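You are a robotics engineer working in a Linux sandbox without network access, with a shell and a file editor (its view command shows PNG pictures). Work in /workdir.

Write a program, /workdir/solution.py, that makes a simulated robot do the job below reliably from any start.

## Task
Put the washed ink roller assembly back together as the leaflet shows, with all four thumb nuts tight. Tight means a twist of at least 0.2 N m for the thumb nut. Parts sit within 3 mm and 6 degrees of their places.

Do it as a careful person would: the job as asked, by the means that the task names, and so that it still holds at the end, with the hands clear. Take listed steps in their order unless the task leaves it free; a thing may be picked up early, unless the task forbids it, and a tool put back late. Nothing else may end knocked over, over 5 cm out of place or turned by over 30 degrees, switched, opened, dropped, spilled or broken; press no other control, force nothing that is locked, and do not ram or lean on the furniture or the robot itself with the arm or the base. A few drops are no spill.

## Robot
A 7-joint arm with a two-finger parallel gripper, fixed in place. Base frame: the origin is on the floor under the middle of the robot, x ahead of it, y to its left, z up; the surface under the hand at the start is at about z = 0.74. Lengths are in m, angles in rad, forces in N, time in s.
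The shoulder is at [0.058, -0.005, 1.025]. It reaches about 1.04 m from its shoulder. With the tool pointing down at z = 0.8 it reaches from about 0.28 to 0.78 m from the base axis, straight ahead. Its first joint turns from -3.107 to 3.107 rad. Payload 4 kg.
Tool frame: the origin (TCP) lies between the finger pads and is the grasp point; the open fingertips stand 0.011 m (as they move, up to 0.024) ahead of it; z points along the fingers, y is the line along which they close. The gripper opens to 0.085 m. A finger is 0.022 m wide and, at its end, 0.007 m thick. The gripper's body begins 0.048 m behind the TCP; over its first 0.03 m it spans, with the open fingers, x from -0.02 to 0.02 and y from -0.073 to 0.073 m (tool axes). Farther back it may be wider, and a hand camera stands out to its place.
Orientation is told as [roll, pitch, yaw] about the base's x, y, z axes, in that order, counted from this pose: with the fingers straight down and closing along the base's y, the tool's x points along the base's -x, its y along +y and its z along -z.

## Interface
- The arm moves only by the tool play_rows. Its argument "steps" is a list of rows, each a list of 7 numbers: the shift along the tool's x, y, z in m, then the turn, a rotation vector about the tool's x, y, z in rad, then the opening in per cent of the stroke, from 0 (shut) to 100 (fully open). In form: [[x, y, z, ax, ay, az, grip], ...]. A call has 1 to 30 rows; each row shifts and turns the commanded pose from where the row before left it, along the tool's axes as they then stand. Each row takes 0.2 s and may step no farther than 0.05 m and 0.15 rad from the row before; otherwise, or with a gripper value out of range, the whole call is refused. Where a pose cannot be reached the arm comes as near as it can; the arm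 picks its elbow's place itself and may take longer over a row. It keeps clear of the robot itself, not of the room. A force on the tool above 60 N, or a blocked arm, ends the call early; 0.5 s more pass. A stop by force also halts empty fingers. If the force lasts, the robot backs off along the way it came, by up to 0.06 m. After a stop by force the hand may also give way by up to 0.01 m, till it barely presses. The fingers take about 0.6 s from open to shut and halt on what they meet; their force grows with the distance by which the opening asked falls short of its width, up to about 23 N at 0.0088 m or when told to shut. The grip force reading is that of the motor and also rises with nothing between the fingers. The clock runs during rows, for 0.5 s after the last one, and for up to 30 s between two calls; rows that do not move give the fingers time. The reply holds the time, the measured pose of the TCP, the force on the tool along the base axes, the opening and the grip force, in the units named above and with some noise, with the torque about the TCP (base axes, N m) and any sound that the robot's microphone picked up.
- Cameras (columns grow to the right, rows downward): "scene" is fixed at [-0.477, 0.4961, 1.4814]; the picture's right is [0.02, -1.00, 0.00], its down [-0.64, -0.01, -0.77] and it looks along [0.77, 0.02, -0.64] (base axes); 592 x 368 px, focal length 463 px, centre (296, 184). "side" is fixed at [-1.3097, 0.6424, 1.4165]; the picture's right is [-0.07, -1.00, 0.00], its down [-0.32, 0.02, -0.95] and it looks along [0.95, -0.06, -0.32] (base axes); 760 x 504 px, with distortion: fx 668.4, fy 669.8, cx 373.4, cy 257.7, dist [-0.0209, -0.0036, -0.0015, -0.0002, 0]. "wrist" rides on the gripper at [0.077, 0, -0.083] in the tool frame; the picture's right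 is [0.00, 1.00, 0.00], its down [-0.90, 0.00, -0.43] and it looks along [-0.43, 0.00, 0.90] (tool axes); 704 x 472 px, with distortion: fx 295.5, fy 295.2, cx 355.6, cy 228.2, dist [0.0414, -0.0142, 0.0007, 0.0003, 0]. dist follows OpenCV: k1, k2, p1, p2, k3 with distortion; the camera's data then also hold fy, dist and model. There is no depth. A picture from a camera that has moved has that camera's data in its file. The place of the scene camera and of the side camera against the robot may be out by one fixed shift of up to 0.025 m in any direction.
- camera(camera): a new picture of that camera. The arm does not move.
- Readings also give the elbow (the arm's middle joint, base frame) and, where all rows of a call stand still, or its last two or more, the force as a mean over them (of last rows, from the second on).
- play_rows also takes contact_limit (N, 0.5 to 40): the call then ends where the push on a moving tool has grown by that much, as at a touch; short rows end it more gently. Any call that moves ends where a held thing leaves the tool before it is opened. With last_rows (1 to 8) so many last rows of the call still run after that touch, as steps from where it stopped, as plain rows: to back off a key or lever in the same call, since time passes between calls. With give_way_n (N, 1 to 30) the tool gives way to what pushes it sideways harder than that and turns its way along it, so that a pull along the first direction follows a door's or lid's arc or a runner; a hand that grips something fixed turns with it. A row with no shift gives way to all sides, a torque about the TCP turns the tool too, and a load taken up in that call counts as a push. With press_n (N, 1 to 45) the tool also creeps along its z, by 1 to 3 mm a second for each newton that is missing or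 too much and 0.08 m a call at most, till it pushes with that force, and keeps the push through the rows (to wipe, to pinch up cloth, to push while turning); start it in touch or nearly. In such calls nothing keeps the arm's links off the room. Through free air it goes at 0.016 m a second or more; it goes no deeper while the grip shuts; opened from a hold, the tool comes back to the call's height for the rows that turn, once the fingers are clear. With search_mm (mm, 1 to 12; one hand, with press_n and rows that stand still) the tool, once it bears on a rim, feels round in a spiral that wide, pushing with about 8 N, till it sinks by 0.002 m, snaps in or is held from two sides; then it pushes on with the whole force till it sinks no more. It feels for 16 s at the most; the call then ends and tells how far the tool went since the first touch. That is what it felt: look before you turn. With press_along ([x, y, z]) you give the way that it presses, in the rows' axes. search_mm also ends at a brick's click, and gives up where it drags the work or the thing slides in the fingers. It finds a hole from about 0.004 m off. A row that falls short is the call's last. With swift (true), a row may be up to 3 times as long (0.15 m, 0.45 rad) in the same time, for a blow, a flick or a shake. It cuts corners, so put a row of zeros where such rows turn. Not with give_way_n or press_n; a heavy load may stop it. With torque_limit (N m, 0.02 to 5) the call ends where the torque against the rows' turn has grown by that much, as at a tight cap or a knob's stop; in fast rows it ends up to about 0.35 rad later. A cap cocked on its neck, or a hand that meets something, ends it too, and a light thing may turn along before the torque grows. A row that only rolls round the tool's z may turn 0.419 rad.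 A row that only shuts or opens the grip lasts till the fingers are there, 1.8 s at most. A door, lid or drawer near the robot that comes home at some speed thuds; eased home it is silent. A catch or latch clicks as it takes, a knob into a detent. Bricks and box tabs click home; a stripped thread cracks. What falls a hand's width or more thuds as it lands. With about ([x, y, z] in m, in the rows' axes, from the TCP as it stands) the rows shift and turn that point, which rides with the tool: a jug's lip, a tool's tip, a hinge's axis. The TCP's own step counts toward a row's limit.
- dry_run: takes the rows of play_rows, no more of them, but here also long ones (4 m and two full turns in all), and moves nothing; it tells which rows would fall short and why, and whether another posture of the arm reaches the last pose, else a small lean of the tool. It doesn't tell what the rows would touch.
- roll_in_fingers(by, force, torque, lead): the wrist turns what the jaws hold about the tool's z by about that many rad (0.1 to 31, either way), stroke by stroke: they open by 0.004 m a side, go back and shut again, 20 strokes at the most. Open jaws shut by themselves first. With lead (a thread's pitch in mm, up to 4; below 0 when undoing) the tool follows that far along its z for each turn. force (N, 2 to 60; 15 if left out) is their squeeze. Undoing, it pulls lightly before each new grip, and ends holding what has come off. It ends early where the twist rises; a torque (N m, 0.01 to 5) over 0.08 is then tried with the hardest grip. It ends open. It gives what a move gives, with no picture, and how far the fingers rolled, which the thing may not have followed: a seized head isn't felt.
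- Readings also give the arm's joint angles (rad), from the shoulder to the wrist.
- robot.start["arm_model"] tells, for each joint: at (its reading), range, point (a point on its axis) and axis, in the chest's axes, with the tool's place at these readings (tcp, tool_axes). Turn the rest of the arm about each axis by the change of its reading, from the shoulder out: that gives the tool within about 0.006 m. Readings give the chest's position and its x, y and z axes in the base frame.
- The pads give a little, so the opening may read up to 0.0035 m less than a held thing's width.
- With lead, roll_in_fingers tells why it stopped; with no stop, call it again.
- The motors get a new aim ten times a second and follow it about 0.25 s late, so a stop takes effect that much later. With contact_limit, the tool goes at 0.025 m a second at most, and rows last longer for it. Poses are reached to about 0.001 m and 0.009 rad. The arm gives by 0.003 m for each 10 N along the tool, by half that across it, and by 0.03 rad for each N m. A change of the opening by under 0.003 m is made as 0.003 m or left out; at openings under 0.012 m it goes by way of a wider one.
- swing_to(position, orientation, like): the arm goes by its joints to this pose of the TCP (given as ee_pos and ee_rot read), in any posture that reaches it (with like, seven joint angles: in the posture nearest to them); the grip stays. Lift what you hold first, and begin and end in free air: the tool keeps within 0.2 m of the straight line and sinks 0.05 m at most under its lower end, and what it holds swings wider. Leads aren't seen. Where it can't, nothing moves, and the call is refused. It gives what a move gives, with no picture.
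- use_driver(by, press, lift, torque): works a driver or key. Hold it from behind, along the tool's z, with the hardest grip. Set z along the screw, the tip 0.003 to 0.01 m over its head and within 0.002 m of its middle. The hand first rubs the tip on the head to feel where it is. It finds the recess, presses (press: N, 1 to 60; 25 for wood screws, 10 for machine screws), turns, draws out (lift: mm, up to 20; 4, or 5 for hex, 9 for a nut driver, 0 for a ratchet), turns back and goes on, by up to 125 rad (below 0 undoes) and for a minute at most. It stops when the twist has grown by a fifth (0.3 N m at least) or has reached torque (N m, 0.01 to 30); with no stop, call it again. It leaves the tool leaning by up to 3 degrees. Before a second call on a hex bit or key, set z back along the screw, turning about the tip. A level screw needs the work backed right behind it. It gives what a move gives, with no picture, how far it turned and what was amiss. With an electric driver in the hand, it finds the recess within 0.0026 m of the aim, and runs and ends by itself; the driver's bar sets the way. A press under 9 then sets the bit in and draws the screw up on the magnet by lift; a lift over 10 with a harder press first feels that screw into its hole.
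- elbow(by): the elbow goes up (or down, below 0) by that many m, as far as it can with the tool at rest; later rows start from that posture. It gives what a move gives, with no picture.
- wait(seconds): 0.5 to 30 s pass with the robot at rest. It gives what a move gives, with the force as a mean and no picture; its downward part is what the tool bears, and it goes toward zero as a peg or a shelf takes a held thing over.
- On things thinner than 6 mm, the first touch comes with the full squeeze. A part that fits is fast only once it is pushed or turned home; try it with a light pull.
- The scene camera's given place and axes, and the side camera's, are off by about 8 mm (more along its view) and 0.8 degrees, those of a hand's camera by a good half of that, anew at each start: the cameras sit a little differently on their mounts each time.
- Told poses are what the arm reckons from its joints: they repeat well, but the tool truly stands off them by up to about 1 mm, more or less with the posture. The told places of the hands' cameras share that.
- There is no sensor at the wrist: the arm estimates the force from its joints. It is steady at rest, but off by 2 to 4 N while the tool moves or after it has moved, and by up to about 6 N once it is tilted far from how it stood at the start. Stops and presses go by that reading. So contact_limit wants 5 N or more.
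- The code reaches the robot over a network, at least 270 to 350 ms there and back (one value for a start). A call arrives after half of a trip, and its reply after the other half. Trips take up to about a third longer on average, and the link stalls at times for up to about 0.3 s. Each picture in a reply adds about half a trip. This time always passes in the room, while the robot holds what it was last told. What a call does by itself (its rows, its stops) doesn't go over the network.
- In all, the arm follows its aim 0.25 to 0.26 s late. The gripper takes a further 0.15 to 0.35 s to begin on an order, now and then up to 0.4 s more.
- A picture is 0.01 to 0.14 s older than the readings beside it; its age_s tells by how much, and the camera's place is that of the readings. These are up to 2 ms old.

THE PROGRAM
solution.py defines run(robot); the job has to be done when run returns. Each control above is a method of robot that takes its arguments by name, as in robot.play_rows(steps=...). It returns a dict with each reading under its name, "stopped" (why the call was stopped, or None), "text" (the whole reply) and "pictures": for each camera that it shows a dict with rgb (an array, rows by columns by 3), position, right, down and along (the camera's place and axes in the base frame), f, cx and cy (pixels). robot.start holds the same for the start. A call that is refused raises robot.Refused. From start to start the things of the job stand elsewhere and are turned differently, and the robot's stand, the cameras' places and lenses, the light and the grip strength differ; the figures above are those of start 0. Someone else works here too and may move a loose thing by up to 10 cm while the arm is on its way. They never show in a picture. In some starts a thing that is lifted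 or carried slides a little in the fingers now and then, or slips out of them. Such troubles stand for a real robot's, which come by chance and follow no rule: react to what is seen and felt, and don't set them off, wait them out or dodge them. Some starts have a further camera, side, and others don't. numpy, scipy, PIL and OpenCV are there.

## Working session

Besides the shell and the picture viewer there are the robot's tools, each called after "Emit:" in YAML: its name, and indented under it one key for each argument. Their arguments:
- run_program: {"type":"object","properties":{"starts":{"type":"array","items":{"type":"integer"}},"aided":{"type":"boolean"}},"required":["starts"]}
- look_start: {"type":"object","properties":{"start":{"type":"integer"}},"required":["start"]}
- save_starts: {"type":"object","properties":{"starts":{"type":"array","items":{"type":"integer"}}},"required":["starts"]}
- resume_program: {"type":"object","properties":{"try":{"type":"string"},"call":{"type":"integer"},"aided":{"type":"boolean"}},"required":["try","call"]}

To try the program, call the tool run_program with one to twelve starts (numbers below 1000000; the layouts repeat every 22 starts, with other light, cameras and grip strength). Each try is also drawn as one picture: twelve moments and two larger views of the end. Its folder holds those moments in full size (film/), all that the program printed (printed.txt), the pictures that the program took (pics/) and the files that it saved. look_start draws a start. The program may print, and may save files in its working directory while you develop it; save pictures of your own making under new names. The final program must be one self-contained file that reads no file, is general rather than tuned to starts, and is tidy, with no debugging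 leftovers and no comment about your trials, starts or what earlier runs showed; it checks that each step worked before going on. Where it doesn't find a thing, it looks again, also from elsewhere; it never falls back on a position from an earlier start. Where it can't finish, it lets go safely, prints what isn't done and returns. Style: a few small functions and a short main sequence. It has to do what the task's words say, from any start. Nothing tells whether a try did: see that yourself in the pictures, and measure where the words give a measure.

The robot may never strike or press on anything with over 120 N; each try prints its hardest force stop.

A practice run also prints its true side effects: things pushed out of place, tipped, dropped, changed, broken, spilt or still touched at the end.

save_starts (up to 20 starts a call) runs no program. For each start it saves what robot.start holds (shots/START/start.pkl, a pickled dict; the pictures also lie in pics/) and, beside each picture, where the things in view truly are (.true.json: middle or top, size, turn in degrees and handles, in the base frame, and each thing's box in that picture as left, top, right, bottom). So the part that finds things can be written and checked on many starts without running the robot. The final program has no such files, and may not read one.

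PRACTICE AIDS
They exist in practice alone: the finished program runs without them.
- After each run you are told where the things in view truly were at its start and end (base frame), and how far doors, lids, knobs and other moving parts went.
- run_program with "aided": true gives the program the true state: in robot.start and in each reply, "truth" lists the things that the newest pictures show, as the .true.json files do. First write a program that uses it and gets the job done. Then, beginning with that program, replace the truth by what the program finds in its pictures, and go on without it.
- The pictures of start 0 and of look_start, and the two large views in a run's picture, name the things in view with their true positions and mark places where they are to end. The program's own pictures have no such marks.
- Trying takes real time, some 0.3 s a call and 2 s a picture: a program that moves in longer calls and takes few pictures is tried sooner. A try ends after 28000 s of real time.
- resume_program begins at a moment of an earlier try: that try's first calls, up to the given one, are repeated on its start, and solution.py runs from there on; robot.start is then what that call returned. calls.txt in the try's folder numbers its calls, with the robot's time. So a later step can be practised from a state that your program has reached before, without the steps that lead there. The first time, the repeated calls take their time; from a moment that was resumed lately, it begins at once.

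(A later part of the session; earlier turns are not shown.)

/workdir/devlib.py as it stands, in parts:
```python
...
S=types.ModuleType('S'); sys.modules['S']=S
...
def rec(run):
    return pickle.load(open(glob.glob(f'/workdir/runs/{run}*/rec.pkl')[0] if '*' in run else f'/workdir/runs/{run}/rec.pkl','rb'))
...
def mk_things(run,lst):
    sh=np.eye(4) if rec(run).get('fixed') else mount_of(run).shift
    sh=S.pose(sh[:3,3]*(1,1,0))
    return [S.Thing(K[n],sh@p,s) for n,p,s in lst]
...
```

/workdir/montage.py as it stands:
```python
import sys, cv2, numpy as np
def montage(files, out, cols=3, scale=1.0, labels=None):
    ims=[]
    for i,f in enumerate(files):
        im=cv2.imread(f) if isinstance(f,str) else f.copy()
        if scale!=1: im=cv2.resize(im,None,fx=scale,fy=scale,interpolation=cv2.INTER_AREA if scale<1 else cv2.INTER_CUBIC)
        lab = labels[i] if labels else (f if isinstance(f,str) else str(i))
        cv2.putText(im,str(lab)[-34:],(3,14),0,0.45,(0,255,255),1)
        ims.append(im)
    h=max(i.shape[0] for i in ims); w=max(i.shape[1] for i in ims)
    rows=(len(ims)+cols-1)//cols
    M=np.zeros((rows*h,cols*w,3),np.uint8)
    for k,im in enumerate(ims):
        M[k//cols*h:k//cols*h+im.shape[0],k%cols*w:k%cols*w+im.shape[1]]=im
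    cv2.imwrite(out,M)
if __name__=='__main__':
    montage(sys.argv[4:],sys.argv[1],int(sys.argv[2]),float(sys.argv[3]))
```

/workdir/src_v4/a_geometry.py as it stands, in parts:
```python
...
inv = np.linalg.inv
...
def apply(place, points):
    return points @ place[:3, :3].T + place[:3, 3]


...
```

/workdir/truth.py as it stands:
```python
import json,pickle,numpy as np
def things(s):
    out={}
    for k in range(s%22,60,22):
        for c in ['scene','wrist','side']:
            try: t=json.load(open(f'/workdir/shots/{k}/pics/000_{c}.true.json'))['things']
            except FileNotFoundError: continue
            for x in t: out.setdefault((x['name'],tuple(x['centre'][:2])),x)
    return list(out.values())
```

Emit:
run_program:
  starts: [58,59,60,61,62,63,65,46,52,56,54,49]
  aided: true

```text
start 58: the program ran to its end; ended at 1939 s after 564 calls; force stops 0; side effects: none; picture: runs/019_start58/film.png
truly, at the start (base frame, m): roller frame middle [0.589, 0.232, 0.789], turned -46.0 degrees; drip pan middle [0.504, 0.082, 0.748], turned 71.0 degrees; bronze bearing middle [0.437, 0.322, 0.758], turned 40.0 degrees; bronze bearing middle [0.42, 0.169, 0.758], turned 157.0 degrees; nylon bearing middle [0.394, 0.304, 0.758], turned 48.0 degrees; nylon bearing middle [0.295, 0.303, 0.758], turned 157.0 degrees; bronze bearing middle [0.501, 0.377, 0.758], turned 114.0 degrees; bronze bearing middle [0.443, 0.426, 0.758], turned 144.0 degrees; rubber roller middle [0.716, 0.031, 0.769], turned -41.0 degrees; copper roller middle [0.766, 0.088, 0.769], turned -41.0 degrees; rubber roller middle [0.667, -0.025, 0.769], turned -41.0 degrees; keeper bar middle [0.223, 0.611, 0.745], turned 5.0 degrees; keeper bar middle [0.512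, 0.591, 0.745], turned 142.0 degrees; thumb nut middle [0.306, 0.426, 0.747], turned -150.0 degrees; thumb nut middle [0.358, 0.475, 0.747], turned 169.0 degrees; thumb nut middle [0.83, -0.104, 0.747], turned 160.0 degrees
truly, at the end (base frame, m): roller frame middle [0.589, 0.232, 0.789], turned -46.0 degrees; drip pan middle [0.554, 0.142, 0.781], turned 31.0 degrees; bronze bearing middle [0.437, 0.322, 0.758], turned 40.0 degrees; bronze bearing middle [0.42, 0.169, 0.758], turned 157.0 degrees; nylon bearing middle [0.394, 0.304, 0.758], turned 48.0 degrees; nylon bearing middle [0.295, 0.303, 0.758], turned 157.0 degrees; bronze bearing middle [0.501, 0.377, 0.758], turned 114.0 degrees; bronze bearing middle [0.443, 0.426, 0.758], turned 144.0 degrees; rubber roller middle [0.716, 0.031, 0.769], turned -41.0 degrees; copper roller middle [0.766, 0.088, 0.769], turned -41.0 degrees; rubber roller middle [0.667, -0.025, 0.769], turned -41.0 degrees; keeper bar middle [0.223, 0.611, 0.745], turned 5.0 degrees; keeper bar middle [0.512, 0.591, 0.745], turned 142.0 degrees; thumb nut middle [0.306, 0.426, 0.747], turned -150.0 degrees; thumb nut middle [0.358, 0.475, 0.747], turned 169.0 degrees; thumb nut middle [0.83, -0.104, 0.747], turned 160.0 degrees
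the drip pan slipped out of the fingers; trying again
the drip pan cannot be reached; trying again
the drip pan cannot be reached; trying again
the drip pan cannot be reached; trying again
the drip pan cannot be reached; trying again
the drip pan cannot be reached; trying again
the drip pan cannot be reached; trying again
the drip pan cannot be reached; trying again
Stopped, as the drip pan could not be fitted. Not fitted: drip pan, bronze bearing, bronze bearing, bronze bearing, bronze bearing, nylon bearing, nylon bearing, rubber roller, rubber roller, copper roller, keeper bar, keeper bar, thumb nut, thumb nut, thumb nut, thumb nut.
things 18 clock 1939 cpu 830 rss 440

start 59: the program ran to its end; ended at 1928 s after 755 calls; force stops 0; side effects: none; picture: runs/019_start59/film.png
truly, at the start (base frame, m): roller frame middle [0.545, 0.404, 0.789], turned -48.0 degrees; drip pan middle [0.429, 0.266, 0.748], turned 2.0 degrees; bronze bearing middle [0.197, 0.606, 0.758], turned -59.0 degrees; bronze bearing middle [0.418, 0.505, 0.758], turned -27.0 degrees; nylon bearing middle [0.347, 0.316, 0.758], turned -135.0 degrees; nylon bearing middle [0.292, 0.63, 0.758], turned 47.0 degrees; bronze bearing middle [0.149, 0.586, 0.758], turned -152.0 degrees; bronze bearing middle [0.263, 0.509, 0.758], turned 105.0 degrees; rubber roller middle [0.63, 0.188, 0.769], turned -48.0 degrees; copper roller middle [0.686, 0.238, 0.769], turned -48.0 degrees; rubber roller middle [0.575, 0.138, 0.769], turned -48.0 degrees; keeper bar middle [0.321, 0.727, 0.745], turned -47.0 degrees; keeper bar middle [0.398, 0.678, 0.745], turned -8.0 degrees; thumb nut middle [0.128, 0.653, 0.747], turned 5.0 degrees; thumb nut middle [0.22, 0.546, 0.747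], turned -76.0 degrees; thumb nut middle [0.768, 0.026, 0.747], turned -30.0 degrees
truly, at the end (base frame, m): roller frame middle [0.545, 0.404, 0.789], turned -48.0 degrees; drip pan middle [0.546, 0.405, 0.762], turned -48.0 degrees; bronze bearing middle [0.572, 0.331, 0.799], turned -48.0 degrees; bronze bearing middle [0.476, 0.439, 0.799], turned -48.0 degrees; nylon bearing middle [0.497, 0.458, 0.799], turned 132.0 degrees; nylon bearing middle [0.593, 0.351, 0.799], turned 132.0 degrees; bronze bearing middle [0.615, 0.37, 0.799], turned 132.0 degrees; bronze bearing middle [0.519, 0.478, 0.799], turned 132.0 degrees; rubber roller middle [0.524, 0.386, 0.792], turned -48.0 degrees; copper roller middle [0.546, 0.404, 0.81], turned -48.0 degrees; rubber roller middle [0.568, 0.423, 0.792], turned -48.0 degrees; keeper bar middle [0.594, 0.35, 0.822], turned -48.0 degrees; keeper bar middle [0.497, 0.459, 0.822], turned -48.0 degrees; thumb nut middle [0.635, 0.388, 0.834], turned -94.0 degrees; thumb nut middle [0.539, 0.495, 0.834], turned -137.0 degrees; thumb nut middle [0.551, 0.313, 0.834], turned -28.0 degrees
the nylon bearing slipped out of the fingers; trying again
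the nylon bearing is not where it was; trying again
the keeper bar slipped out of the fingers; trying again
the thumb nut slipped out of the fingers; trying again
things 19 clock 1928 cpu 118 rss 430

start 60: the program ran to its end; ended at 2818 s after 1010 calls; force stops 0; side effects: none; picture: runs/019_start60/film.png
truly, at the start (base frame, m): roller frame middle [0.419, 0.42, 0.789], turned -45.0 degrees; drip pan middle [0.311, 0.274, 0.748], turned 104.0 degrees; bronze bearing middle [0.151, 0.452, 0.758], turned -22.0 degrees; bronze bearing middle [0.27, 0.527, 0.758], turned -158.0 degrees; nylon bearing middle [0.032, 0.761, 0.758], turned 33.0 degrees; nylon bearing middle [0.038, 0.626, 0.758], turned 90.0 degrees; bronze bearing middle [0.058, 0.556, 0.758], turned -96.0 degrees; bronze bearing middle [0.193, 0.64, 0.758], turned 166.0 degrees; rubber roller middle [0.52, 0.186, 0.769], turned -57.0 degrees; copper roller middle [0.583, 0.227, 0.769], turned -57.0 degrees; rubber roller middle [0.457, 0.146, 0.769], turned -57.0 degrees; keeper bar middle [0.235, 0.561, 0.745], turned -47.0 degrees; keeper bar middle [0.179, 0.396, 0.745], turned 123.0 degrees; thumb nut middle [0.251, 0.76, 0.747], turned 77.0 degrees; thumb nut middle [0.314, 0.718, 0.747], turned -105.0 degrees; thumb nut middle [0.44, 0.043, 0.747], turned 90.0 degrees
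truly, at the end (base frame, m): roller frame middle [0.419, 0.42, 0.789], turned -45.0 degrees; drip pan middle [0.418, 0.421, 0.762], turned 134.0 degrees; bronze bearing middle [0.389, 0.492, 0.799], turned -45.0 degrees; bronze bearing middle [0.348, 0.451, 0.799], turned 135.0 degrees; nylon bearing middle [0.032, 0.761, 0.758], turned 33.0 degrees; nylon bearing middle [0.038, 0.626, 0.758], turned 90.0 degrees; bronze bearing middle [0.227, 0.62, 0.753], turned -121.0 degrees; bronze bearing middle [0.378, 0.563, 0.753], turned 140.0 degrees; rubber roller middle [0.52, 0.186, 0.769], turned -57.0 degrees; copper roller middle [0.583, 0.227, 0.769], turned -57.0 degrees; rubber roller middle [0.457, 0.146, 0.769], turned -57.0 degrees; keeper bar middle [0.235, 0.561, 0.745], turned -47.0 degrees; keeper bar middle [0.179, 0.396, 0.745], turned 123.0 degrees; thumb nut middle [0.251, 0.76, 0.747], turned 77.0 degrees; thumb nut middle [0.314, 0.718, 0.747], turned -105.0 degrees; thumb nut middle [0.44, 0.043, 0.747], turned 90.0 degrees
the bronze bearing slipped out of the fingers; trying again
no bronze bearing can be held as its seat needs; trying again
the bronze bearing slipped out of the fingers; trying again
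no bronze bearing can be held as its seat needs; trying again
no bronze bearing can be held as its seat needs; trying again
the bronze bearing slipped out of the fingers; trying again
the bronze bearing slipped out of the fingers; trying again
the bronze bearing slipped out of the fingers; trying again
Stopped, as the bronze bearing could not be fitted. Not fitted: bronze bearing, bronze bearing, nylon bearing, nylon bearing, rubber roller, rubber roller, copper roller, keeper bar, keeper bar, thumb nut, thumb nut, thumb nut, thumb nut.
things 18 clock 2817 cpu 503 rss 438

start 61: the program ran to its end; ended at 317 s after 118 calls; force stops 1, the hardest at 60 N; side effects: none; picture: runs/019_start61/film.png
truly, at the start (base frame, m): roller frame middle [0.414, 0.389, 0.789], turned -31.0 degrees; drip pan middle [0.364, 0.203, 0.748], turned 125.0 degrees; bronze bearing middle [0.307, 0.306, 0.758], turned 27.0 degrees; bronze bearing middle [0.212, 0.512, 0.758], turned 116.0 degrees; nylon bearing middle [0.188, 0.6, 0.758], turned -40.0 degrees; nylon bearing middle [0.28, 0.596, 0.758], turned -40.0 degrees; bronze bearing middle [0.267, 0.455, 0.758], turned -109.0 degrees; bronze bearing middle [0.104, 0.448, 0.758], turned -134.0 degrees; rubber roller middle [0.594, 0.17, 0.769], turned -57.0 degrees; copper roller middle [0.657, 0.21, 0.769], turned -57.0 degrees; rubber roller middle [0.531, 0.13, 0.769], turned -57.0 degrees; keeper bar middle [0.317, 0.552, 0.745], turned 153.0 degrees; keeper bar middle [0.284, 0.726, 0.745], turned -146.0 degrees; thumb nut middle [0.109, 0.527, 0.747], turned -99.0 degrees; thumb nut middle [0.122, 0.784, 0.747], turned -138.0 degrees; thumb nut middle [0.661, -0.028, 0.747], turned -147.0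 degrees
truly, at the end (base frame, m): roller frame middle [0.414, 0.389, 0.789], turned -31.0 degrees; drip pan middle [0.415, 0.388, 0.762], turned 150.0 degrees; bronze bearing middle [0.714, 0.014, 0.749], turned 122.0 degrees; bronze bearing middle [0.212, 0.512, 0.758], turned 116.0 degrees; nylon bearing middle [0.188, 0.6, 0.758], turned -40.0 degrees; nylon bearing middle [0.28, 0.596, 0.758], turned -40.0 degrees; bronze bearing middle [0.267, 0.455, 0.758], turned -109.0 degrees; bronze bearing middle [0.104, 0.448, 0.758], turned -134.0 degrees; rubber roller middle [0.594, 0.17, 0.769], turned -57.0 degrees; copper roller middle [0.657, 0.21, 0.769], turned -57.0 degrees; rubber roller middle [0.531, 0.13, 0.769], turned -57.0 degrees; keeper bar middle [0.317, 0.552, 0.745], turned 153.0 degrees; keeper bar middle [0.284, 0.726, 0.745], turned -146.0 degrees; thumb nut middle [0.109, 0.527, 0.747], turned -99.0 degrees; thumb nut middle [0.122, 0.784, 0.747], turned -138.0 degrees; thumb nut middle [0.661, -0.028, 0.747], turned -147.0 degrees
the bronze bearing slipped out of the fingers; trying again
the arm stopped on its way: stopped in row 30: the arm was blocked (hand on something outside); the commanded pose is now the measured one; trying again
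the arm stopped on its way: stopped in row 3: the arm was blocked (hand on something outside); the commanded pose is now the measured one; trying again
the arm stopped on its way: stopped in row 2: the arm was blocked (hand on something outside); the commanded pose is now the measured one; trying again
the arm stopped on its way: stopped in row 3: the arm was blocked (hand on something outside); the commanded pose is now the measured one; trying again
the arm stopped on its way: stopped in row 2: the arm was blocked (hand on something outside); the commanded pose is now the measured one; trying again
the arm stopped on its way: stopped in row 4: the arm was blocked (hand on something outside); the commanded pose is now the measured one; trying again
the arm stopped on its way: stopped in row 5: the arm was blocked (hand on something outside); the commanded pose is now the measured one; trying again
Stopped, as the bronze bearing could not be fitted. Not fitted: bronze bearing, bronze bearing, bronze bearing, bronze bearing, nylon bearing, nylon bearing, rubber roller, rubber roller, copper roller, keeper bar, keeper bar, thumb nut, thumb nut, thumb nut, thumb nut.
things 19 clock 316 cpu 64 rss 428

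start 62: the program ran to its end; ended at 875 s after 235 calls; force stops 0; side effects: none; picture: runs/019_start62/film.png
truly, at the start (base frame, m): roller frame middle [0.468, 0.355, 0.789], turned -45.0 degrees; drip pan middle [0.405, 0.19, 0.748], turned -82.0 degrees; bronze bearing middle [0.209, 0.399, 0.758], turned 1.0 degrees; bronze bearing middle [0.305, 0.458, 0.758], turned 127.0 degrees; nylon bearing middle [0.275, 0.622, 0.758], turned -135.0 degrees; nylon bearing middle [0.547, 0.44, 0.758], turned 148.0 degrees; bronze bearing middle [0.257, 0.512, 0.758], turned 86.0 degrees; bronze bearing middle [0.412, 0.512, 0.758], turned 69.0 degrees; rubber roller middle [0.62, 0.154, 0.769], turned -52.0 degrees; copper roller middle [0.679, 0.2, 0.769], turned -52.0 degrees; rubber roller middle [0.561, 0.108, 0.769], turned -52.0 degrees; keeper bar middle [0.401, 0.726, 0.745], turned 103.0 degrees; keeper bar middle [0.07, 0.643, 0.745], turned 144.0 degrees; thumb nut middle [0.185, 0.528, 0.747], turned 92.0 degrees; thumb nut middle [0.098, 0.584, 0.747], turned -127.0 degrees; thumb nut middle [0.52, 0.038, 0.747], turned -7.0 degrees
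truly, at the end (base frame, m): roller frame middle [0.468, 0.355, 0.789], turned -45.0 degrees; drip pan middle [0.468, 0.356, 0.762], turned 135.0 degrees; bronze bearing middle [0.437, 0.427, 0.799], turned -45.0 degrees; bronze bearing middle [0.539, 0.325, 0.799], turned 135.0 degrees; nylon bearing middle [0.275, 0.622, 0.758], turned -135.0 degrees; nylon bearing middle [0.547, 0.44, 0.758], turned 148.0 degrees; bronze bearing middle [0.499, 0.284, 0.799], turned 135.0 degrees; bronze bearing middle [0.479, 0.432, 0.772], turned 101.0 degrees; rubber roller middle [0.62, 0.154, 0.769], turned -52.0 degrees; copper roller middle [0.679, 0.2, 0.769], turned -52.0 degrees; rubber roller middle [0.561, 0.108, 0.769], turned -52.0 degrees; keeper bar middle [0.401, 0.726, 0.745], turned 103.0 degrees; keeper bar middle [0.07, 0.643, 0.745], turned 144.0 degrees; thumb nut middle [0.185, 0.528, 0.747], turned 92.0 degrees; thumb nut middle [0.098, 0.584, 0.747], turned -127.0 degrees; thumb nut middle [0.52, 0.038, 0.747], turned -7.0 degrees
the bronze bearing slipped out of the fingers; trying again
the bronze bearing cannot be reached; trying again
the bronze bearing cannot be reached; trying again
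the bronze bearing cannot be reached; trying again
the bronze bearing cannot be reached; trying again
the bronze bearing cannot be reached; trying again
the bronze bearing cannot be reached; trying again
the bronze bearing cannot be reached; trying again
the bronze bearing cannot be reached; trying again
Stopped, as the bronze bearing could not be fitted. Not fitted: bronze bearing, nylon bearing, nylon bearing, rubber roller, rubber roller, copper roller, keeper bar, keeper bar, thumb nut, thumb nut, thumb nut, thumb nut.
things 18 clock 875 cpu 546 rss 419

start 63: the program ran to its end; ended at 2347 s after 635 calls; force stops 0; side effects: none; picture: runs/019_start63/film.png
truly, at the start (base frame, m): roller frame middle [0.391, 0.459, 0.789], turned 64.0 degrees; drip pan middle [0.147, 0.445, 0.748], turned 116.0 degrees; bronze bearing middle [0.187, 0.6, 0.758], turned -119.0 degrees; bronze bearing middle [0.128, 0.746, 0.758], turned 108.0 degrees; nylon bearing middle [0.193, 0.533, 0.758], turned 10.0 degrees; nylon bearing middle [0.019, 0.644, 0.758], turned -92.0 degrees; bronze bearing middle [0.123, 0.659, 0.758], turned -65.0 degrees; bronze bearing middle [0.234, 0.617, 0.758], turned 106.0 degrees; rubber roller middle [0.499, 0.265, 0.769], turned -40.0 degrees; copper roller middle [0.548, 0.322, 0.769], turned -40.0 degrees; rubber roller middle [0.451, 0.207, 0.769], turned -40.0 degrees; keeper bar middle [-0.067, 0.735, 0.745], turned -3.0 degrees; keeper bar middle [0.269, 0.695, 0.745], turned 18.0 degrees; thumb nut middle [0.32, 0.786, 0.747], turned -135.0 degrees; thumb nut middle [0.314, 0.591, 0.747], turned 169.0 degrees; thumb nut middle [0.755, 0.16, 0.747], turned 155.0 degrees
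truly, at the end (base frame, m): roller frame middle [0.391, 0.459, 0.789], turned 64.0 degrees; drip pan middle [0.391, 0.46, 0.762], turned 62.0 degrees; bronze bearing middle [0.334, 0.407, 0.799], turned 64.0 degrees; bronze bearing middle [0.397, 0.537, 0.799], turned 63.0 degrees; nylon bearing middle [0.359, 0.394, 0.799], turned -116.0 degrees; nylon bearing middle [0.39, 0.544, 0.835], turned 83.0 degrees; bronze bearing middle [0.449, 0.511, 0.799], turned -116.0 degrees; bronze bearing middle [0.385, 0.382, 0.799], turned 64.0 degrees; rubber roller middle [0.499, 0.265, 0.769], turned -40.0 degrees; copper roller middle [0.548, 0.322, 0.769], turned -40.0 degrees; rubber roller middle [0.451, 0.207, 0.769], turned -40.0 degrees; keeper bar middle [-0.067, 0.735, 0.745], turned -3.0 degrees; keeper bar middle [0.269, 0.695, 0.745], turned 18.0 degrees; thumb nut middle [0.32, 0.786, 0.747], turned -135.0 degrees; thumb nut middle [0.314, 0.591, 0.747], turned 169.0 degrees; thumb nut middle [0.755, 0.16, 0.747], turned 155.0 degrees
the bronze bearing slipped out of the fingers; trying again
the nylon bearing slipped out of the fingers; trying again
no nylon bearing was found; trying again
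no nylon bearing was found; trying again
the nylon bearing is not where it was; trying again
no nylon bearing was found; trying again
no nylon bearing was found; trying again
no nylon bearing was found; trying again
no nylon bearing was found; trying again
Stopped, as the nylon bearing could not be fitted. Not fitted: nylon bearing, rubber roller, rubber roller, copper roller, keeper bar, keeper bar, thumb nut, thumb nut, thumb nut, thumb nut.
things 18 clock 2346 cpu 1338 rss 546

start 65: the program ran to its end; ended at 2293 s after 618 calls; force stops 0; side effects: none; picture: runs/019_start65/film.png
truly, at the start (base frame, m): roller frame middle [0.463, 0.394, 0.789], turned -38.0 degrees; drip pan middle [0.295, 0.338, 0.748], turned -52.0 degrees; bronze bearing middle [0.375, 0.246, 0.758], turned 11.0 degrees; bronze bearing middle [0.098, 0.634, 0.758], turned 5.0 degrees; nylon bearing middle [0.3, 0.555, 0.758], turned 116.0 degrees; nylon bearing middle [0.395, 0.578, 0.758], turned 158.0 degrees; bronze bearing middle [0.571, 0.474, 0.758], turned -50.0 degrees; bronze bearing middle [0.468, 0.599, 0.758], turned -118.0 degrees; rubber roller middle [0.639, 0.2, 0.769], turned -53.0 degrees; copper roller middle [0.699, 0.245, 0.769], turned -53.0 degrees; rubber roller middle [0.579, 0.155, 0.769], turned -53.0 degrees; keeper bar middle [0.366, 0.698, 0.745], turned 115.0 degrees; keeper bar middle [0.197, 0.487, 0.745], turned -124.0 degrees; thumb nut middle [0.257, 0.779, 0.747], turned -32.0 degrees; thumb nut middle [0.135, 0.584, 0.747], turned -155.0 degrees; thumb nut middle [0.723, 0.082, 0.747], turned 54.0 degrees
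truly, at the end (base frame, m): roller frame middle [0.463, 0.394, 0.789], turned -38.0 degrees; drip pan middle [0.462, 0.394, 0.762], turned 143.0 degrees; bronze bearing middle [0.423, 0.461, 0.799], turned -38.0 degrees; bronze bearing middle [0.537, 0.372, 0.799], turned -38.0 degrees; nylon bearing middle [0.518, 0.348, 0.829], turned 142.0 degrees; nylon bearing middle [0.406, 0.439, 0.799], turned 142.0 degrees; bronze bearing middle [0.388, 0.416, 0.799], turned -38.0 degrees; bronze bearing middle [0.502, 0.327, 0.799], turned -38.0 degrees; rubber roller middle [0.639, 0.2, 0.769], turned -53.0 degrees; copper roller middle [0.699, 0.245, 0.769], turned -53.0 degrees; rubber roller middle [0.579, 0.155, 0.769], turned -53.0 degrees; keeper bar middle [0.366, 0.698, 0.745], turned 115.0 degrees; keeper bar middle [0.197, 0.487, 0.745], turned -124.0 degrees; thumb nut middle [0.257, 0.779, 0.747], turned -32.0 degrees; thumb nut middle [0.135, 0.584, 0.747], turned -155.0 degrees; thumb nut middle [0.723, 0.082, 0.747], turned 54.0 degrees
the nylon bearing slipped out of the fingers; trying again
no nylon bearing was found; trying again
no nylon bearing was found; trying again
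no nylon bearing was found; trying again
no nylon bearing was found; trying again
no nylon bearing was found; trying again
no nylon bearing was found; trying again
no nylon bearing was found; trying again
Stopped, as the nylon bearing could not be fitted. Not fitted: nylon bearing, rubber roller, rubber roller, copper roller, keeper bar, keeper bar, thumb nut, thumb nut, thumb nut, thumb nut.
things 18 clock 2293 cpu 1363 rss 552

start 46: the program ran to its end; ended at 1656 s after 427 calls; force stops 0; side effects: none; picture: runs/019_start46/film.png
truly, at the start (base frame, m): roller frame middle [0.42, 0.506, 0.789], turned -137.0 degrees; drip pan middle [0.334, 0.336, 0.748], turned -105.0 degrees; bronze bearing middle [0.252, 0.521, 0.758], turned 134.0 degrees; bronze bearing middle [0.115, 0.599, 0.758], turned 90.0 degrees; nylon bearing middle [0.281, 0.449, 0.758], turned 101.0 degrees; nylon bearing middle [0.287, 0.708, 0.758], turned 118.0 degrees; bronze bearing middle [0.095, 0.545, 0.758], turned -32.0 degrees; bronze bearing middle [0.237, 0.386, 0.758], turned -115.0 degrees; rubber roller middle [0.548, 0.251, 0.769], turned -31.0 degrees; copper roller middle [0.586, 0.316, 0.769], turned -31.0 degrees; rubber roller middle [0.509, 0.187, 0.769], turned -31.0 degrees; keeper bar middle [0.263, 0.793, 0.745], turned 147.0 degrees; keeper bar middle [0.002, 0.757, 0.745], turned 112.0 degrees; thumb nut middle [0.173, 0.616, 0.747], turned -95.0 degrees; thumb nut middle [0.099, 0.659, 0.747], turned 166.0 degrees; thumb nut middle [0.544, 0.45, 0.747], turned 123.0 degrees
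truly, at the end (base frame, m): roller frame middle [0.42, 0.506, 0.789], turned -137.0 degrees; drip pan middle [0.421, 0.507, 0.762], turned -136.0 degrees; bronze bearing middle [0.388, 0.436, 0.799], turned -137.0 degrees; bronze bearing middle [0.493, 0.534, 0.799], turned -137.0 degrees; nylon bearing middle [0.333, 0.455, 0.772], turned 179.0 degrees; nylon bearing middle [0.367, 0.457, 0.799], turned -137.0 degrees; bronze bearing middle [0.453, 0.577, 0.799], turned 43.0 degrees; bronze bearing middle [0.348, 0.478, 0.799], turned -137.0 degrees; rubber roller middle [0.548, 0.251, 0.769], turned -31.0 degrees; copper roller middle [0.586, 0.316, 0.769], turned -31.0 degrees; rubber roller middle [0.509, 0.187, 0.769], turned -31.0 degrees; keeper bar middle [0.263, 0.793, 0.745], turned 147.0 degrees; keeper bar middle [0.002, 0.757, 0.745], turned 112.0 degrees; thumb nut middle [0.173, 0.616, 0.747], turned -95.0 degrees; thumb nut middle [0.099, 0.659, 0.747], turned 166.0 degrees; thumb nut middle [0.544, 0.45, 0.747], turned 123.0 degrees
the nylon bearing slipped out of the fingers; trying again
the nylon bearing cannot be reached; trying again
the nylon bearing cannot be reached; trying again
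no nylon bearing was found; trying again
no nylon bearing was found; trying again
no nylon bearing was found; trying again
no nylon bearing was found; trying again
no nylon bearing was found; trying again
no nylon bearing was found; trying again
Stopped, as the nylon bearing could not be fitted. Not fitted: nylon bearing, rubber roller, rubber roller, copper roller, keeper bar, keeper bar, thumb nut, thumb nut, thumb nut, thumb nut.
things 18 clock 1656 cpu 1179 rss 550

start 52: the program ran to its end; ended at 2068 s after 774 calls; force stops 0; side effects: none; picture: runs/019_start52/film.png
truly, at the start (base frame, m): roller frame middle [0.42, 0.36, 0.789], turned -48.0 degrees; drip pan middle [0.229, 0.287, 0.748], turned 138.0 degrees; bronze bearing middle [0.303, 0.472, 0.758], turned -56.0 degrees; bronze bearing middle [0.025, 0.583, 0.758], turned 129.0 degrees; nylon bearing middle [0.134, 0.37, 0.758], turned -75.0 degrees; nylon bearing middle [-0.043, 0.572, 0.758], turned -51.0 degrees; bronze bearing middle [0.092, 0.541, 0.758], turned -1.0 degrees; bronze bearing middle [0.041, 0.518, 0.758], turned -122.0 degrees; rubber roller middle [0.522, 0.11, 0.769], turned -28.0 degrees; copper roller middle [0.557, 0.176, 0.769], turned -28.0 degrees; rubber roller middle [0.486, 0.044, 0.769], turned -28.0 degrees; keeper bar middle [0.206, 0.586, 0.745], turned -30.0 degrees; keeper bar middle [0.297, 0.737, 0.745], turned 6.0 degrees; thumb nut middle [0.254, 0.45, 0.747], turned -146.0 degrees; thumb nut middle [0.208, 0.399, 0.747], turned -159.0 degrees; thumb nut middle [0.629, -0.094, 0.747], turned -14.0 degrees
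truly, at the end (base frame, m): roller frame middle [0.42, 0.36, 0.789], turned -48.0 degrees; drip pan middle [0.42, 0.36, 0.762], turned 133.0 degrees; bronze bearing middle [0.49, 0.326, 0.799], turned -48.0 degrees; bronze bearing middle [0.35, 0.394, 0.799], turned 132.0 degrees; nylon bearing middle [0.469, 0.307, 0.799], turned -48.0 degrees; nylon bearing middle [0.372, 0.413, 0.799], turned -48.0 degrees; bronze bearing middle [0.448, 0.288, 0.799], turned -48.0 degrees; bronze bearing middle [0.393, 0.433, 0.799], turned 132.0 degrees; rubber roller middle [0.442, 0.379, 0.792], turned 132.0 degrees; copper roller middle [0.42, 0.361, 0.81], turned 132.0 degrees; rubber roller middle [0.399, 0.341, 0.792], turned 132.0 degrees; keeper bar middle [0.469, 0.307, 0.822], turned -48.0 degrees; keeper bar middle [0.372, 0.414, 0.822], turned -48.0 degrees; thumb nut middle [0.51, 0.344, 0.834], turned 155.0 degrees; thumb nut middle [0.427, 0.269, 0.834], turned 141.0 degrees; thumb nut middle [0.623, -0.089, 0.747], turned 43.0 degrees
the drip pan slipped out of the fingers; trying again
the keeper bar slipped out of the fingers; trying again
the thumb nut slipped out of the fingers; trying again
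the thumb nut could not be gripped; trying again
the thumb nut could not be gripped; trying again
the thumb nut could not be gripped; trying again
the thumb nut could not be gripped; trying again
the thumb nut could not be gripped; trying again
the thumb nut could not be gripped; trying again
the thumb nut slipped out of the fingers; trying again
Stopped, as the thumb nut could not be fitted. Not fitted: thumb nut, thumb nut.
things 18 clock 2068 cpu 227 rss 440

start 56: the program ran to its end; ended at 2016 s after 534 calls; force stops 0; side effects: none; picture: runs/019_start56/film.png
truly, at the start (base frame, m): roller frame middle [0.397, 0.475, 0.789], turned -43.0 degrees; drip pan middle [0.245, 0.428, 0.748], turned -59.0 degrees; bronze bearing middle [0.351, 0.315, 0.758], turned 72.0 degrees; bronze bearing middle [0.016, 0.748, 0.758], turned 7.0 degrees; nylon bearing middle [0.334, 0.71, 0.758], turned 102.0 degrees; nylon bearing middle [0.014, 0.684, 0.758], turned -166.0 degrees; bronze bearing middle [0.171, 0.477, 0.758], turned -65.0 degrees; bronze bearing middle [0.075, 0.655, 0.758], turned -164.0 degrees; rubber roller middle [0.546, 0.301, 0.769], turned -47.0 degrees; copper roller middle [0.601, 0.352, 0.769], turned -47.0 degrees; rubber roller middle [0.491, 0.25, 0.769], turned -47.0 degrees; keeper bar middle [0.198, 0.608, 0.745], turned 45.0 degrees; keeper bar middle [0.268, 0.649, 0.745], turned 81.0 degrees; thumb nut middle [0.155, 0.542, 0.747], turned -141.0 degrees; thumb nut middle [0.053, 0.566, 0.747], turned 69.0 degrees; thumb nut middle [0.452, 0.157, 0.747], turned 67.0 degrees
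truly, at the end (base frame, m): roller frame middle [0.397, 0.475, 0.789], turned -43.0 degrees; drip pan middle [0.397, 0.477, 0.762], turned -43.0 degrees; bronze bearing middle [0.47, 0.448, 0.799], turned 137.0 degrees; bronze bearing middle [0.364, 0.545, 0.799], turned -42.0 degrees; nylon bearing middle [0.334, 0.71, 0.758], turned 102.0 degrees; nylon bearing middle [0.014, 0.684, 0.758], turned -166.0 degrees; bronze bearing middle [0.358, 0.441, 0.772], turned -49.0 degrees; bronze bearing middle [0.431, 0.405, 0.799], turned 138.0 degrees; rubber roller middle [0.546, 0.301, 0.769], turned -47.0 degrees; copper roller middle [0.601, 0.352, 0.769], turned -47.0 degrees; rubber roller middle [0.491, 0.25, 0.769], turned -47.0 degrees; keeper bar middle [0.198, 0.608, 0.745], turned 45.0 degrees; keeper bar middle [0.268, 0.649, 0.745], turned 81.0 degrees; thumb nut middle [0.155, 0.542, 0.747], turned -141.0 degrees; thumb nut middle [0.053, 0.566, 0.747], turned 69.0 degrees; thumb nut middle [0.452, 0.157, 0.747], turned 67.0 degrees
the drip pan slipped out of the fingers; trying again
the bronze bearing slipped out of the fingers; trying again
the bronze bearing cannot be reached; trying again
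the bronze bearing cannot be reached; trying again
the bronze bearing cannot be reached; trying again
no bronze bearing was found; trying again
the bronze bearing cannot be reached; trying again
no bronze bearing was found; trying again
the bronze bearing cannot be reached; trying again
the bronze bearing cannot be reached; trying again
Stopped, as the bronze bearing could not be fitted. Not fitted: bronze bearing, nylon bearing, nylon bearing, rubber roller, rubber roller, copper roller, keeper bar, keeper bar, thumb nut, thumb nut, thumb nut, thumb nut.
things 18 clock 2016 cpu 1261 rss 529

start 54: the program ran to its end; ended at 2555 s after 655 calls; force stops 0; side effects: none; picture: runs/019_start54/film.png
truly, at the start (base frame, m): roller frame middle [0.547, 0.063, 0.789], turned 174.0 degrees; drip pan middle [0.382, 0.117, 0.748], turned 104.0 degrees; bronze bearing middle [0.601, 0.295, 0.758], turned -88.0 degrees; bronze bearing middle [0.649, 0.351, 0.758], turned 53.0 degrees; nylon bearing middle [0.526, 0.236, 0.758], turned -40.0 degrees; nylon bearing middle [0.431, 0.299, 0.758], turned 5.0 degrees; bronze bearing middle [0.582, 0.381, 0.758], turned -51.0 degrees; bronze bearing middle [0.413, 0.371, 0.758], turned -111.0 degrees; rubber roller middle [0.529, -0.138, 0.769], turned -83.0 degrees; copper roller middle [0.604, -0.129, 0.769], turned -83.0 degrees; rubber roller middle [0.455, -0.146, 0.769], turned -83.0 degrees; keeper bar middle [0.763, 0.393, 0.745], turned 90.0 degrees; keeper bar middle [0.413, 0.504, 0.745], turned 110.0 degrees; thumb nut middle [0.374, 0.299, 0.747], turned -79.0 degrees; thumb nut middle [0.48, 0.361, 0.747], turned 34.0 degrees; thumb nut middle [0.368, -0.167, 0.747], turned -89.0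 degrees
truly, at the end (base frame, m): roller frame middle [0.547, 0.063, 0.789], turned 174.0 degrees; drip pan middle [0.547, 0.063, 0.762], turned -7.0 degrees; bronze bearing middle [0.519, 0.071, 0.776], turned -88.0 degrees; bronze bearing middle [0.473, 0.042, 0.799], turned 174.0 degrees; nylon bearing middle [0.526, 0.236, 0.758], turned -40.0 degrees; nylon bearing middle [0.431, 0.299, 0.758], turned 5.0 degrees; bronze bearing middle [0.479, 0.1, 0.799], turned -6.0 degrees; bronze bearing middle [0.616, 0.026, 0.799], turned -6.0 degrees; rubber roller middle [0.529, -0.138, 0.769], turned -83.0 degrees; copper roller middle [0.604, -0.129, 0.769], turned -83.0 degrees; rubber roller middle [0.455, -0.146, 0.769], turned -83.0 degrees; keeper bar middle [0.763, 0.393, 0.745], turned 90.0 degrees; keeper bar middle [0.413, 0.504, 0.745], turned 110.0 degrees; thumb nut middle [0.374, 0.299, 0.747], turned -79.0 degrees; thumb nut middle [0.48, 0.361, 0.747], turned 34.0 degrees; thumb nut middle [0.368, -0.167, 0.747], turned -89.0 degrees
the bronze bearing slipped out of the fingers; trying again
no bronze bearing was found; trying again
no bronze bearing was found; trying again
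no bronze bearing was found; trying again
no bronze bearing was found; trying again
no bronze bearing was found; trying again
no bronze bearing was found; trying again
no bronze bearing was found; trying again
no bronze bearing was found; trying again
Stopped, as the bronze bearing could not be fitted. Not fitted: bronze bearing, nylon bearing, nylon bearing, rubber roller, rubber roller, copper roller, keeper bar, keeper bar, thumb nut, thumb nut, thumb nut, thumb nut.
things 18 clock 2555 cpu 1692 rss 527

start 49: the program ran to its end; ended at 2129 s after 800 calls; force stops 0; side effects: none; picture: runs/019_start49/film.png
truly, at the start (base frame, m): roller frame middle [0.373, 0.384, 0.789], turned -48.0 degrees; drip pan middle [0.212, 0.328, 0.748], turned 117.0 degrees; bronze bearing middle [0.157, 0.555, 0.758], turned 69.0 degrees; bronze bearing middle [0.198, 0.467, 0.758], turned -111.0 degrees; nylon bearing middle [0.055, 0.567, 0.758], turned 122.0 degrees; nylon bearing middle [0.114, 0.482, 0.758], turned -45.0 degrees; bronze bearing middle [0.311, 0.53, 0.758], turned -23.0 degrees; bronze bearing middle [0.216, 0.547, 0.758], turned -139.0 degrees; rubber roller middle [0.488, 0.182, 0.769], turned -51.0 degrees; copper roller middle [0.547, 0.229, 0.769], turned -51.0 degrees; rubber roller middle [0.43, 0.135, 0.769], turned -51.0 degrees; keeper bar middle [0.188, 0.73, 0.745], turned -39.0 degrees; keeper bar middle [0.321, 0.745, 0.745], turned 172.0 degrees; thumb nut middle [0.089, 0.52, 0.747], turned 162.0 degrees; thumb nut middle [0.151, 0.808, 0.747], turned -92.0 degrees; thumb nut middle [0.582, 0.328, 0.747], turned -155.0 degrees
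truly, at the end (base frame, m): roller frame middle [0.372, 0.384, 0.789], turned -48.0 degrees; drip pan middle [0.373, 0.384, 0.762], turned 133.0 degrees; bronze bearing middle [0.302, 0.418, 0.799], turned -48.0 degrees; bronze bearing middle [0.399, 0.312, 0.799], turned 132.0 degrees; nylon bearing middle [0.324, 0.438, 0.799], turned 132.0 degrees; nylon bearing middle [0.421, 0.331, 0.799], turned -48.0 degrees; bronze bearing middle [0.442, 0.351, 0.799], turned -48.0 degrees; bronze bearing middle [0.346, 0.457, 0.799], turned 132.0 degrees; rubber roller middle [0.394, 0.405, 0.792], turned 132.0 degrees; copper roller middle [0.372, 0.385, 0.81], turned 132.0 degrees; rubber roller middle [0.35, 0.366, 0.792], turned 132.0 degrees; keeper bar middle [0.42, 0.332, 0.822], turned -48.0 degrees; keeper bar middle [0.323, 0.438, 0.822], turned 132.0 degrees; thumb nut middle [0.379, 0.293, 0.834], turned 86.0 degrees; thumb nut middle [0.283, 0.4, 0.834], turned -126.0 degrees; thumb nut middle [0.462, 0.369, 0.834], turned -46.0 degrees
the drip pan slipped out of the fingers; trying again
the keeper bar could not be gripped; trying again
the keeper bar slipped out of the fingers; trying again
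the thumb nut slipped out of the fingers; trying again
things 19 clock 2129 cpu 158 rss 422
```

```bash
cd /workdir; cat tr.sh; for s in 58 60 61 62 63 65 46 52 56 54; do echo "=== $s"; grep -n "FORCED\|left the\|closer \|closer:\|Trouble in fit\|Trouble in pick\|Trouble in set" runs/019_start$s/trace.txt | cut -c1-190 | head -9; done
```

```text
#!/bin/bash
# tr.sh RUN FROM TO : compact trace between call numbers
awk -v a=$2 -v b=$3 '/^[0-9]/{n=$1} n>=a && n<=b' /workdir/runs/$1/trace.txt | grep -v "camera {" | sed -e 's/play_rows/pr/; s/contact_limit/cl/; s/\[.mean force[^]]*\].\]//; s/ Mz [-0-9.]*//; s/ elb [0-9.]*//; s/; the commanded pose is now the measured one//' | cut -c1-${4:-200}
=== 58
60:   # FORCED DROP drip pan
73:   # == look_closer drip pan(0.5463 0.1509 0.7853 y30.7)
83:   # closer: gone TRUE base[ 3.3 -3.3 -0.7] tool[ 2.  -4.2  0.7] tilt 70
97:   # == look_closer drip pan(0.3429 -0.1958 0.7896 y73.7)
106:   # closer: gone TRUE base[209.  330.1  -8.6] tool[-311.9  235.3    8.3] tilt 70
144:   # == look_closer drip pan(0.5577 0.1360 0.7755 y31.0)
154:   # closer drip pan (0.5571 0.1369 0.7767 y31.3) tilt 70 TRUE base[ 1.4 -0.9  1.5] tool[ 0.4 -1.6 -1.5] tilt 70 cpu 7
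167:   # == look_closer drip pan(0.5596 0.1347 0.7744 y31.3)
177:   # closer: gone TRUE base[-1.2  2.   2.6] tool[-1.5  1.8 -2.6] tilt 70
=== 60
135:   # FORCED DROP bronze bearing
147:   # == look_closer bronze bearing(0.3651 0.5496 0.7528 y140.0)
157:   # closer bronze bearing (0.3652 0.5496 0.7525 y140.0) tilt 90 TRUE base[ 1.3 -0.4  0.5] tool[ 0.9 -1.  -0.5] tilt 90 cpu 7
185:   # == look_closer bronze bearing(0.0728 0.5400 0.7398 y90.4)
195:   # closer bronze bearing (0.0728 0.5399 0.7392 y89.9) tilt 0 TRUE base[1.2 0.1 0.8] tool[ 0.9 -0.8 -0.8] tilt 0 cpu 7
223:   # == look_closer bronze bearing(0.0724 0.5386 0.7398 y89.5)
233:   # closer bronze bearing (0.0726 0.5387 0.7393 y89.3) tilt 0 TRUE base[ 1.4 -0.7  0.7] tool[ 1.5 -0.4 -0.7] tilt 0 cpu 7
261:   # == look_closer bronze bearing(0.0723 0.5399 0.7398 y90.1)
271:   # closer bronze bearing (0.0724 0.5398 0.7393 y89.9) tilt 0 TRUE base[0.6 0.2 0.7] tool[ 0.3 -0.5 -0.7] tilt 0 cpu 7
=== 61
85:   # FORCED DROP bronze bearing
97:   # == look_closer bronze bearing(0.3172 0.3105 0.7492 y-154.3)
107:   # closer bronze bearing (0.3173 0.3103 0.7488 y-93.3) tilt 90 TRUE base[ 0.5 -0.4  0.2] tool[ 0.4 -0.4 -0.2] tilt 90 cpu 7
135:   # == look_closer bronze bearing(0.1884 0.4039 0.7492 y157.4)
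145:   # closer bronze bearing (0.1884 0.4039 0.7487 y83.4) tilt 90 TRUE base[0.1 0.2 0.3] tool[-0.1 -0.2 -0.3] tilt 90 cpu 7
157:   # !! Trouble in set_down the arm stopped on its way: stopped in row 30: the arm was blocked (hand on something outside); the commanded pose is now the measured one
161:   # !! Trouble in set_down the arm stopped on its way: stopped in row 3: the arm was blocked (hand on something outside); the commanded pose is now the measured one
165:   # !! Trouble in set_down the arm stopped on its way: stopped in row 2: the arm was blocked (hand on something outside); the commanded pose is now the measured one
169:   # !! Trouble in set_down the arm stopped on its way: stopped in row 3: the arm was blocked (hand on something outside); the commanded pose is now the measured one
=== 62
85:   # FORCED DROP bronze bearing
98:   # == look_closer bronze bearing(0.4783 0.4317 0.7532 y101.2)
108:   # closer bronze bearing (0.4786 0.4315 0.7530 y101.1) tilt 0 TRUE base[0.4 0.5 1. ] tool[-0.4 -0.5 -1. ] tilt 0 cpu 6
194:   # == look_closer bronze bearing(0.4782 0.4318 0.7531 y101.3)
204:   # closer bronze bearing (0.4786 0.4315 0.7527 y101.3) tilt 0 TRUE base[0.4 0.5 1.3] tool[-0.4 -0.5 -1.3] tilt 0 cpu 7
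218:   # == look_closer bronze bearing(0.4782 0.4317 0.7534 y101.4)
228:   # closer bronze bearing (0.4785 0.4313 0.7528 y101.3) tilt 0 TRUE base[0.5 0.7 1.2] tool[-0.6 -0.6 -1.2] tilt 0 cpu 7
242:   # == look_closer bronze bearing(0.4782 0.4318 0.7530 y101.5)
252:   # closer bronze bearing (0.4785 0.4315 0.7526 y101.3) tilt 0 TRUE base[0.5 0.5 1.4] tool[-0.4 -0.6 -1.4] tilt 0 cpu 7
=== 63
159:   # FORCED DROP bronze bearing
172:   # == look_closer bronze bearing(0.2424 0.6872 0.7494 y-146.5)
182:   # closer bronze bearing (0.2424 0.6872 0.7490 y-7.8) tilt 90 TRUE base[-0.7  0.   0. ] tool[-0.5  0.5 -0. ] tilt 90 cpu 7
211:   # == look_closer bronze bearing(0.1313 0.6566 0.7399 y149.7)
221:   # closer bronze bearing (0.1313 0.6567 0.7397 y149.6) tilt 0 TRUE base[-0.3 -0.7  0.3] tool[ 0.2  0.7 -0.3] tilt 0 cpu 7
286:   # FORCED DROP nylon bearing
299:   # == look_closer nylon bearing(0.2912 0.6306 0.7508 y162.9)
309:   # closer: gone TRUE base[ 104.4 -103.7   83.5] tool[144.8 -26.1 -83.5] tilt 3
323:   # == look_closer nylon bearing(0.2946 0.6324 0.7529 y23.8)
=== 65
224:   # FORCED DROP nylon bearing
237:   # == look_closer nylon bearing(0.4251 0.4088 0.7638 y-33.2)
247:   # closer: gone TRUE base[-29.   15.2  36.5] tool[-21.1  25.1 -36.5] tilt 0
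261:   # == look_closer nylon bearing(0.2142 0.4761 0.7527 y55.9)
271:   # closer: gone TRUE base[176.8 -27.   46.3] tool[ 121.6 -131.2  -46.4] tilt 0
298:   # == look_closer nylon bearing(0.3434 0.6889 0.7527 y115.6)
307:   # closer: gone TRUE base[  78.8 -242.2   46.3] tool[239.8  54.5 -80.8] tilt 0
320:   # == look_closer nylon bearing(0.3838 0.4432 0.7538 y-37.1)
330:   # closer: gone TRUE base[33.  10.1 43.4] tool[  0.7 -34.3 -43.5] tilt 0
=== 46
181:   # FORCED DROP nylon bearing
194:   # == look_closer nylon bearing(0.3326 0.4542 0.7537 y-0.9)
204:   # closer nylon bearing (0.3326 0.4545 0.7540 y-1.0) tilt 0 TRUE base[ 0.4  0.5 -0. ] tool[-0.2 -0.6  0. ] tilt 0 cpu 6
241:   # == look_closer nylon bearing(0.3325 0.4544 0.7538 y-1.1)
251:   # closer nylon bearing (0.3325 0.4545 0.7537 y-0.9) tilt 0 TRUE base[0.5 0.5 0.3] tool[-0.3 -0.6 -0.3] tilt 0 cpu 6
265:   # == look_closer nylon bearing(0.4576 0.5121 0.7718 y21.3)
275:   # closer: gone TRUE base[-81.2 -69.9  31.3] tool[ 42.7  98.2 -31.5] tilt 0
576:   # !! Trouble in fit_part the nylon bearing could not be fitted
=== 52
81:   # FORCED DROP drip pan
94:   # == look_closer drip pan(0.3945 0.3480 0.7750 y-55.1)
104:   # closer drip pan (0.3946 0.3479 0.7585 y124.9) tilt 0 TRUE base[1.4 0.1 0.5] tool[ 0.2 -1.4 -0.5] tilt 0 cpu 7
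384:   # FORCED DROP keeper bar
396:   # == look_closer keeper bar(0.2969 0.5009 0.7399 y74.7)
406:   # closer keeper bar (0.2972 0.5011 0.7405 y74.7) tilt 0 TRUE base[ 1.8 -0.1 -0.5] tool[ 0.9 -1.6  0.5] tilt 0 cpu 6
691:   # FORCED DROP thumb nut
703:   # == look_closer thumb nut(0.5201 0.4031 0.7539 y124.0)
713:   # closer thumb nut (0.5205 0.4030 0.7543 y137.1) tilt 180 TRUE base[-10.5 -59.   86.7] tool[ 57.6  16.  -86.8] tilt 0 cpu 3
=== 56
56:33 play_rows 4  t101 [0.2469 0.425  0.8009] F [-0.6, 0.4, -0.4] Mz -0.09 op 45.2 q3,7 -0.30 1.45 elb 1.36 stopped in row 4: the held thing left the tool; the commanded pose is now the mea
57:   # !! Trouble in pick the drip pan slipped out of the fingers
69:   # == look_closer drip pan(0.2453 0.4258 0.7401 y123.7)
79:   # closer drip pan (0.2456 0.4264 0.7392 y123.4) tilt 0 TRUE base[-0.6  0.6  0.8] tool[-0.8  0.2 -0.8] tilt 0 cpu 8
140:84 play_rows 13  t240 [0.4093 0.4172 0.893 ] F [-1.5, -0.3, 0.4] Mz -0.11 op 0.0 q3,7 0.26 0.07 elb 1.35 stopped in row 13: the held thing left the tool; the commanded pose is now the me
215:   # == look_closer bronze bearing(0.5639 0.3821 0.7496 y-122.2)
224:   # closer: gone TRUE base[-106.1   79.1   49.4] tool[-77.9 107.1 -49.3] tilt 0
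238:   # == look_closer bronze bearing(0.6412 0.3001 0.7496 y168.2)
247:   # closer bronze bearing (0.6399 0.3013 0.7467 y43.2) tilt 90 TRUE base[-157.5  133.6   52.3] tool[-113.4  172.4  -52.8] tilt 0 cpu 7
=== 54
86:   # FORCED DROP bronze bearing
198:   # == look_closer bronze bearing(0.0504 0.5393 0.7528 y86.8)
208:   # closer: gone TRUE base[ 446.6 -440.3   46.2] tool[615.  123.7 -44. ] tilt 0
222:   # == look_closer bronze bearing(0.6345 -0.1752 0.7758 y-169.3)
231:   # closer: gone TRUE base[-18.5 201.2  41.2] tool[-106.7  171.5  -41.5] tilt 0
243:   # == look_closer bronze bearing(0.6046 -0.1137 0.7493 y12.6)
253:   # closer: gone TRUE base[ 13.7 121.9  49.7] tool[-94.2  78.5 -49.7] tilt 0
281:   # == look_closer bronze bearing(0.0513 0.5382 0.7528 y86.8)
291:   # closer: gone TRUE base[ 445.6 -439.2   46.2] tool[613.5 123.3 -44.6] tilt 0
```

```bash
cd /workdir; cat > t25.py <<'EOF'
from devlib import *
# natural slips: when after the grip, and where relative to the frame
for f in sorted(glob.glob('runs/*/rec.pkl')):
    run=f.split('/')[1]
    if run[:3] in('012','013','014','015'): continue
    R=rec(run); 
    if not R['things']: continue
    F=mk_things(run,R['things'])[0].pose; grip=None; lifts=0; out=[]
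    for n,(name,kw,r) in enumerate(R['calls'],1):
        if isinstance(r,str) or 'ee_pos' not in r: continue
        if name=='play_rows' and len(kw['steps'])==1 and kw['steps'][0][6]==0 and r['ee_pos'][2]<0.80 and r['opening']>.005: grip=(n,r['clock'],np.array(r['ee_pos'])); lifts+=1
        if 'left the' in (r['stopped'] or '') and grip:
            p=np.array(r['ee_pos']); out.append('#%d +%d calls %.1fs moved %.0f up %.0f at %s'%(n,n-grip[0],r['clock']-grip[1],np.linalg.norm(p[:2]-grip[2][:2])*1000,(p[2]-grip[2][2])*1000,(S.apply(S.inv(F),p)[:2]*1000).round()))
    print(run,'lifts',lifts,' | '.join(out))
EOF
python t25.py
```

```text
009_start57 lifts 0 
009_start64 lifts 0 
010_start44 lifts 9 
010_start50 lifts 2 
010_start57 lifts 13 
010_start64 lifts 1 
011_start26 lifts 18 
011_start33 lifts 17 #43 +1 calls 2.8s moved 29 up 6 at [-7. 20.]
011_start44 lifts 17 
011_start50 lifts 5 #69 +3 calls 3.8s moved 0 up 112 at [-94. 284.]
011_start57 lifts 20 
011_start64 lifts 3 #45 +3 calls 3.5s moved 0 up 110 at [74. 93.] | #50 +1 calls 3.2s moved 38 up 6 at [-1. -6.]
016_start1 lifts 2 
016_start8 lifts 36 
017_start67 lifts 17 #181 +2 calls 3.3s moved 0 up 112 at [301. 106.]
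017_start69 lifts 16 
017_start71 lifts 10 #71 +2 calls 5.1s moved 107 up 111 at [124. -22.] | #115 +2 calls 4.4s moved 169 up 113 at [102.  37.]
017_start73 lifts 17 
017_start75 lifts 16 
017_start76 lifts 15 
018_start0 lifts 6 
018_start1 lifts 8 #143 +2 calls 4.2s moved 147 up 111 at [228. 102.]
018_start2 lifts 5 
018_start3 lifts 13 #75 +2 calls 3.6s moved 50 up 113 at [-187.  120.]
018_start5 lifts 16 
018_start7 lifts 8 
019_start46 lifts 7 
019_start49 lifts 22 
019_start52 lifts 29 #773 +1 calls 1.6s moved 1 up 30 at [-470.  152.]
019_start54 lifts 5 
019_start56 lifts 6 #33 +1 calls 1.7s moved 1 up 31 at [ 77. 139.] | #84 +2 calls 4.9s moved 244 up 112 at [-47.  35.]
019_start58 lifts 1 
019_start59 lifts 21 
019_start60 lifts 38 #405 +2 calls 3.2s moved 2 up 112 at [-327. -161.] | #820 +2 calls 3.3s moved 1 up 113 at [-327. -163.] | #956 +2 calls 3.1s moved 1 up 113 at [-332.  -11.] | #1009 +3 calls 11.0s moved 44 up 32 at [-315.   -5.]
019_start61 lifts 4 
019_start62 lifts 5 
019_start63 lifts 9 
019_start65 lifts 7 
```

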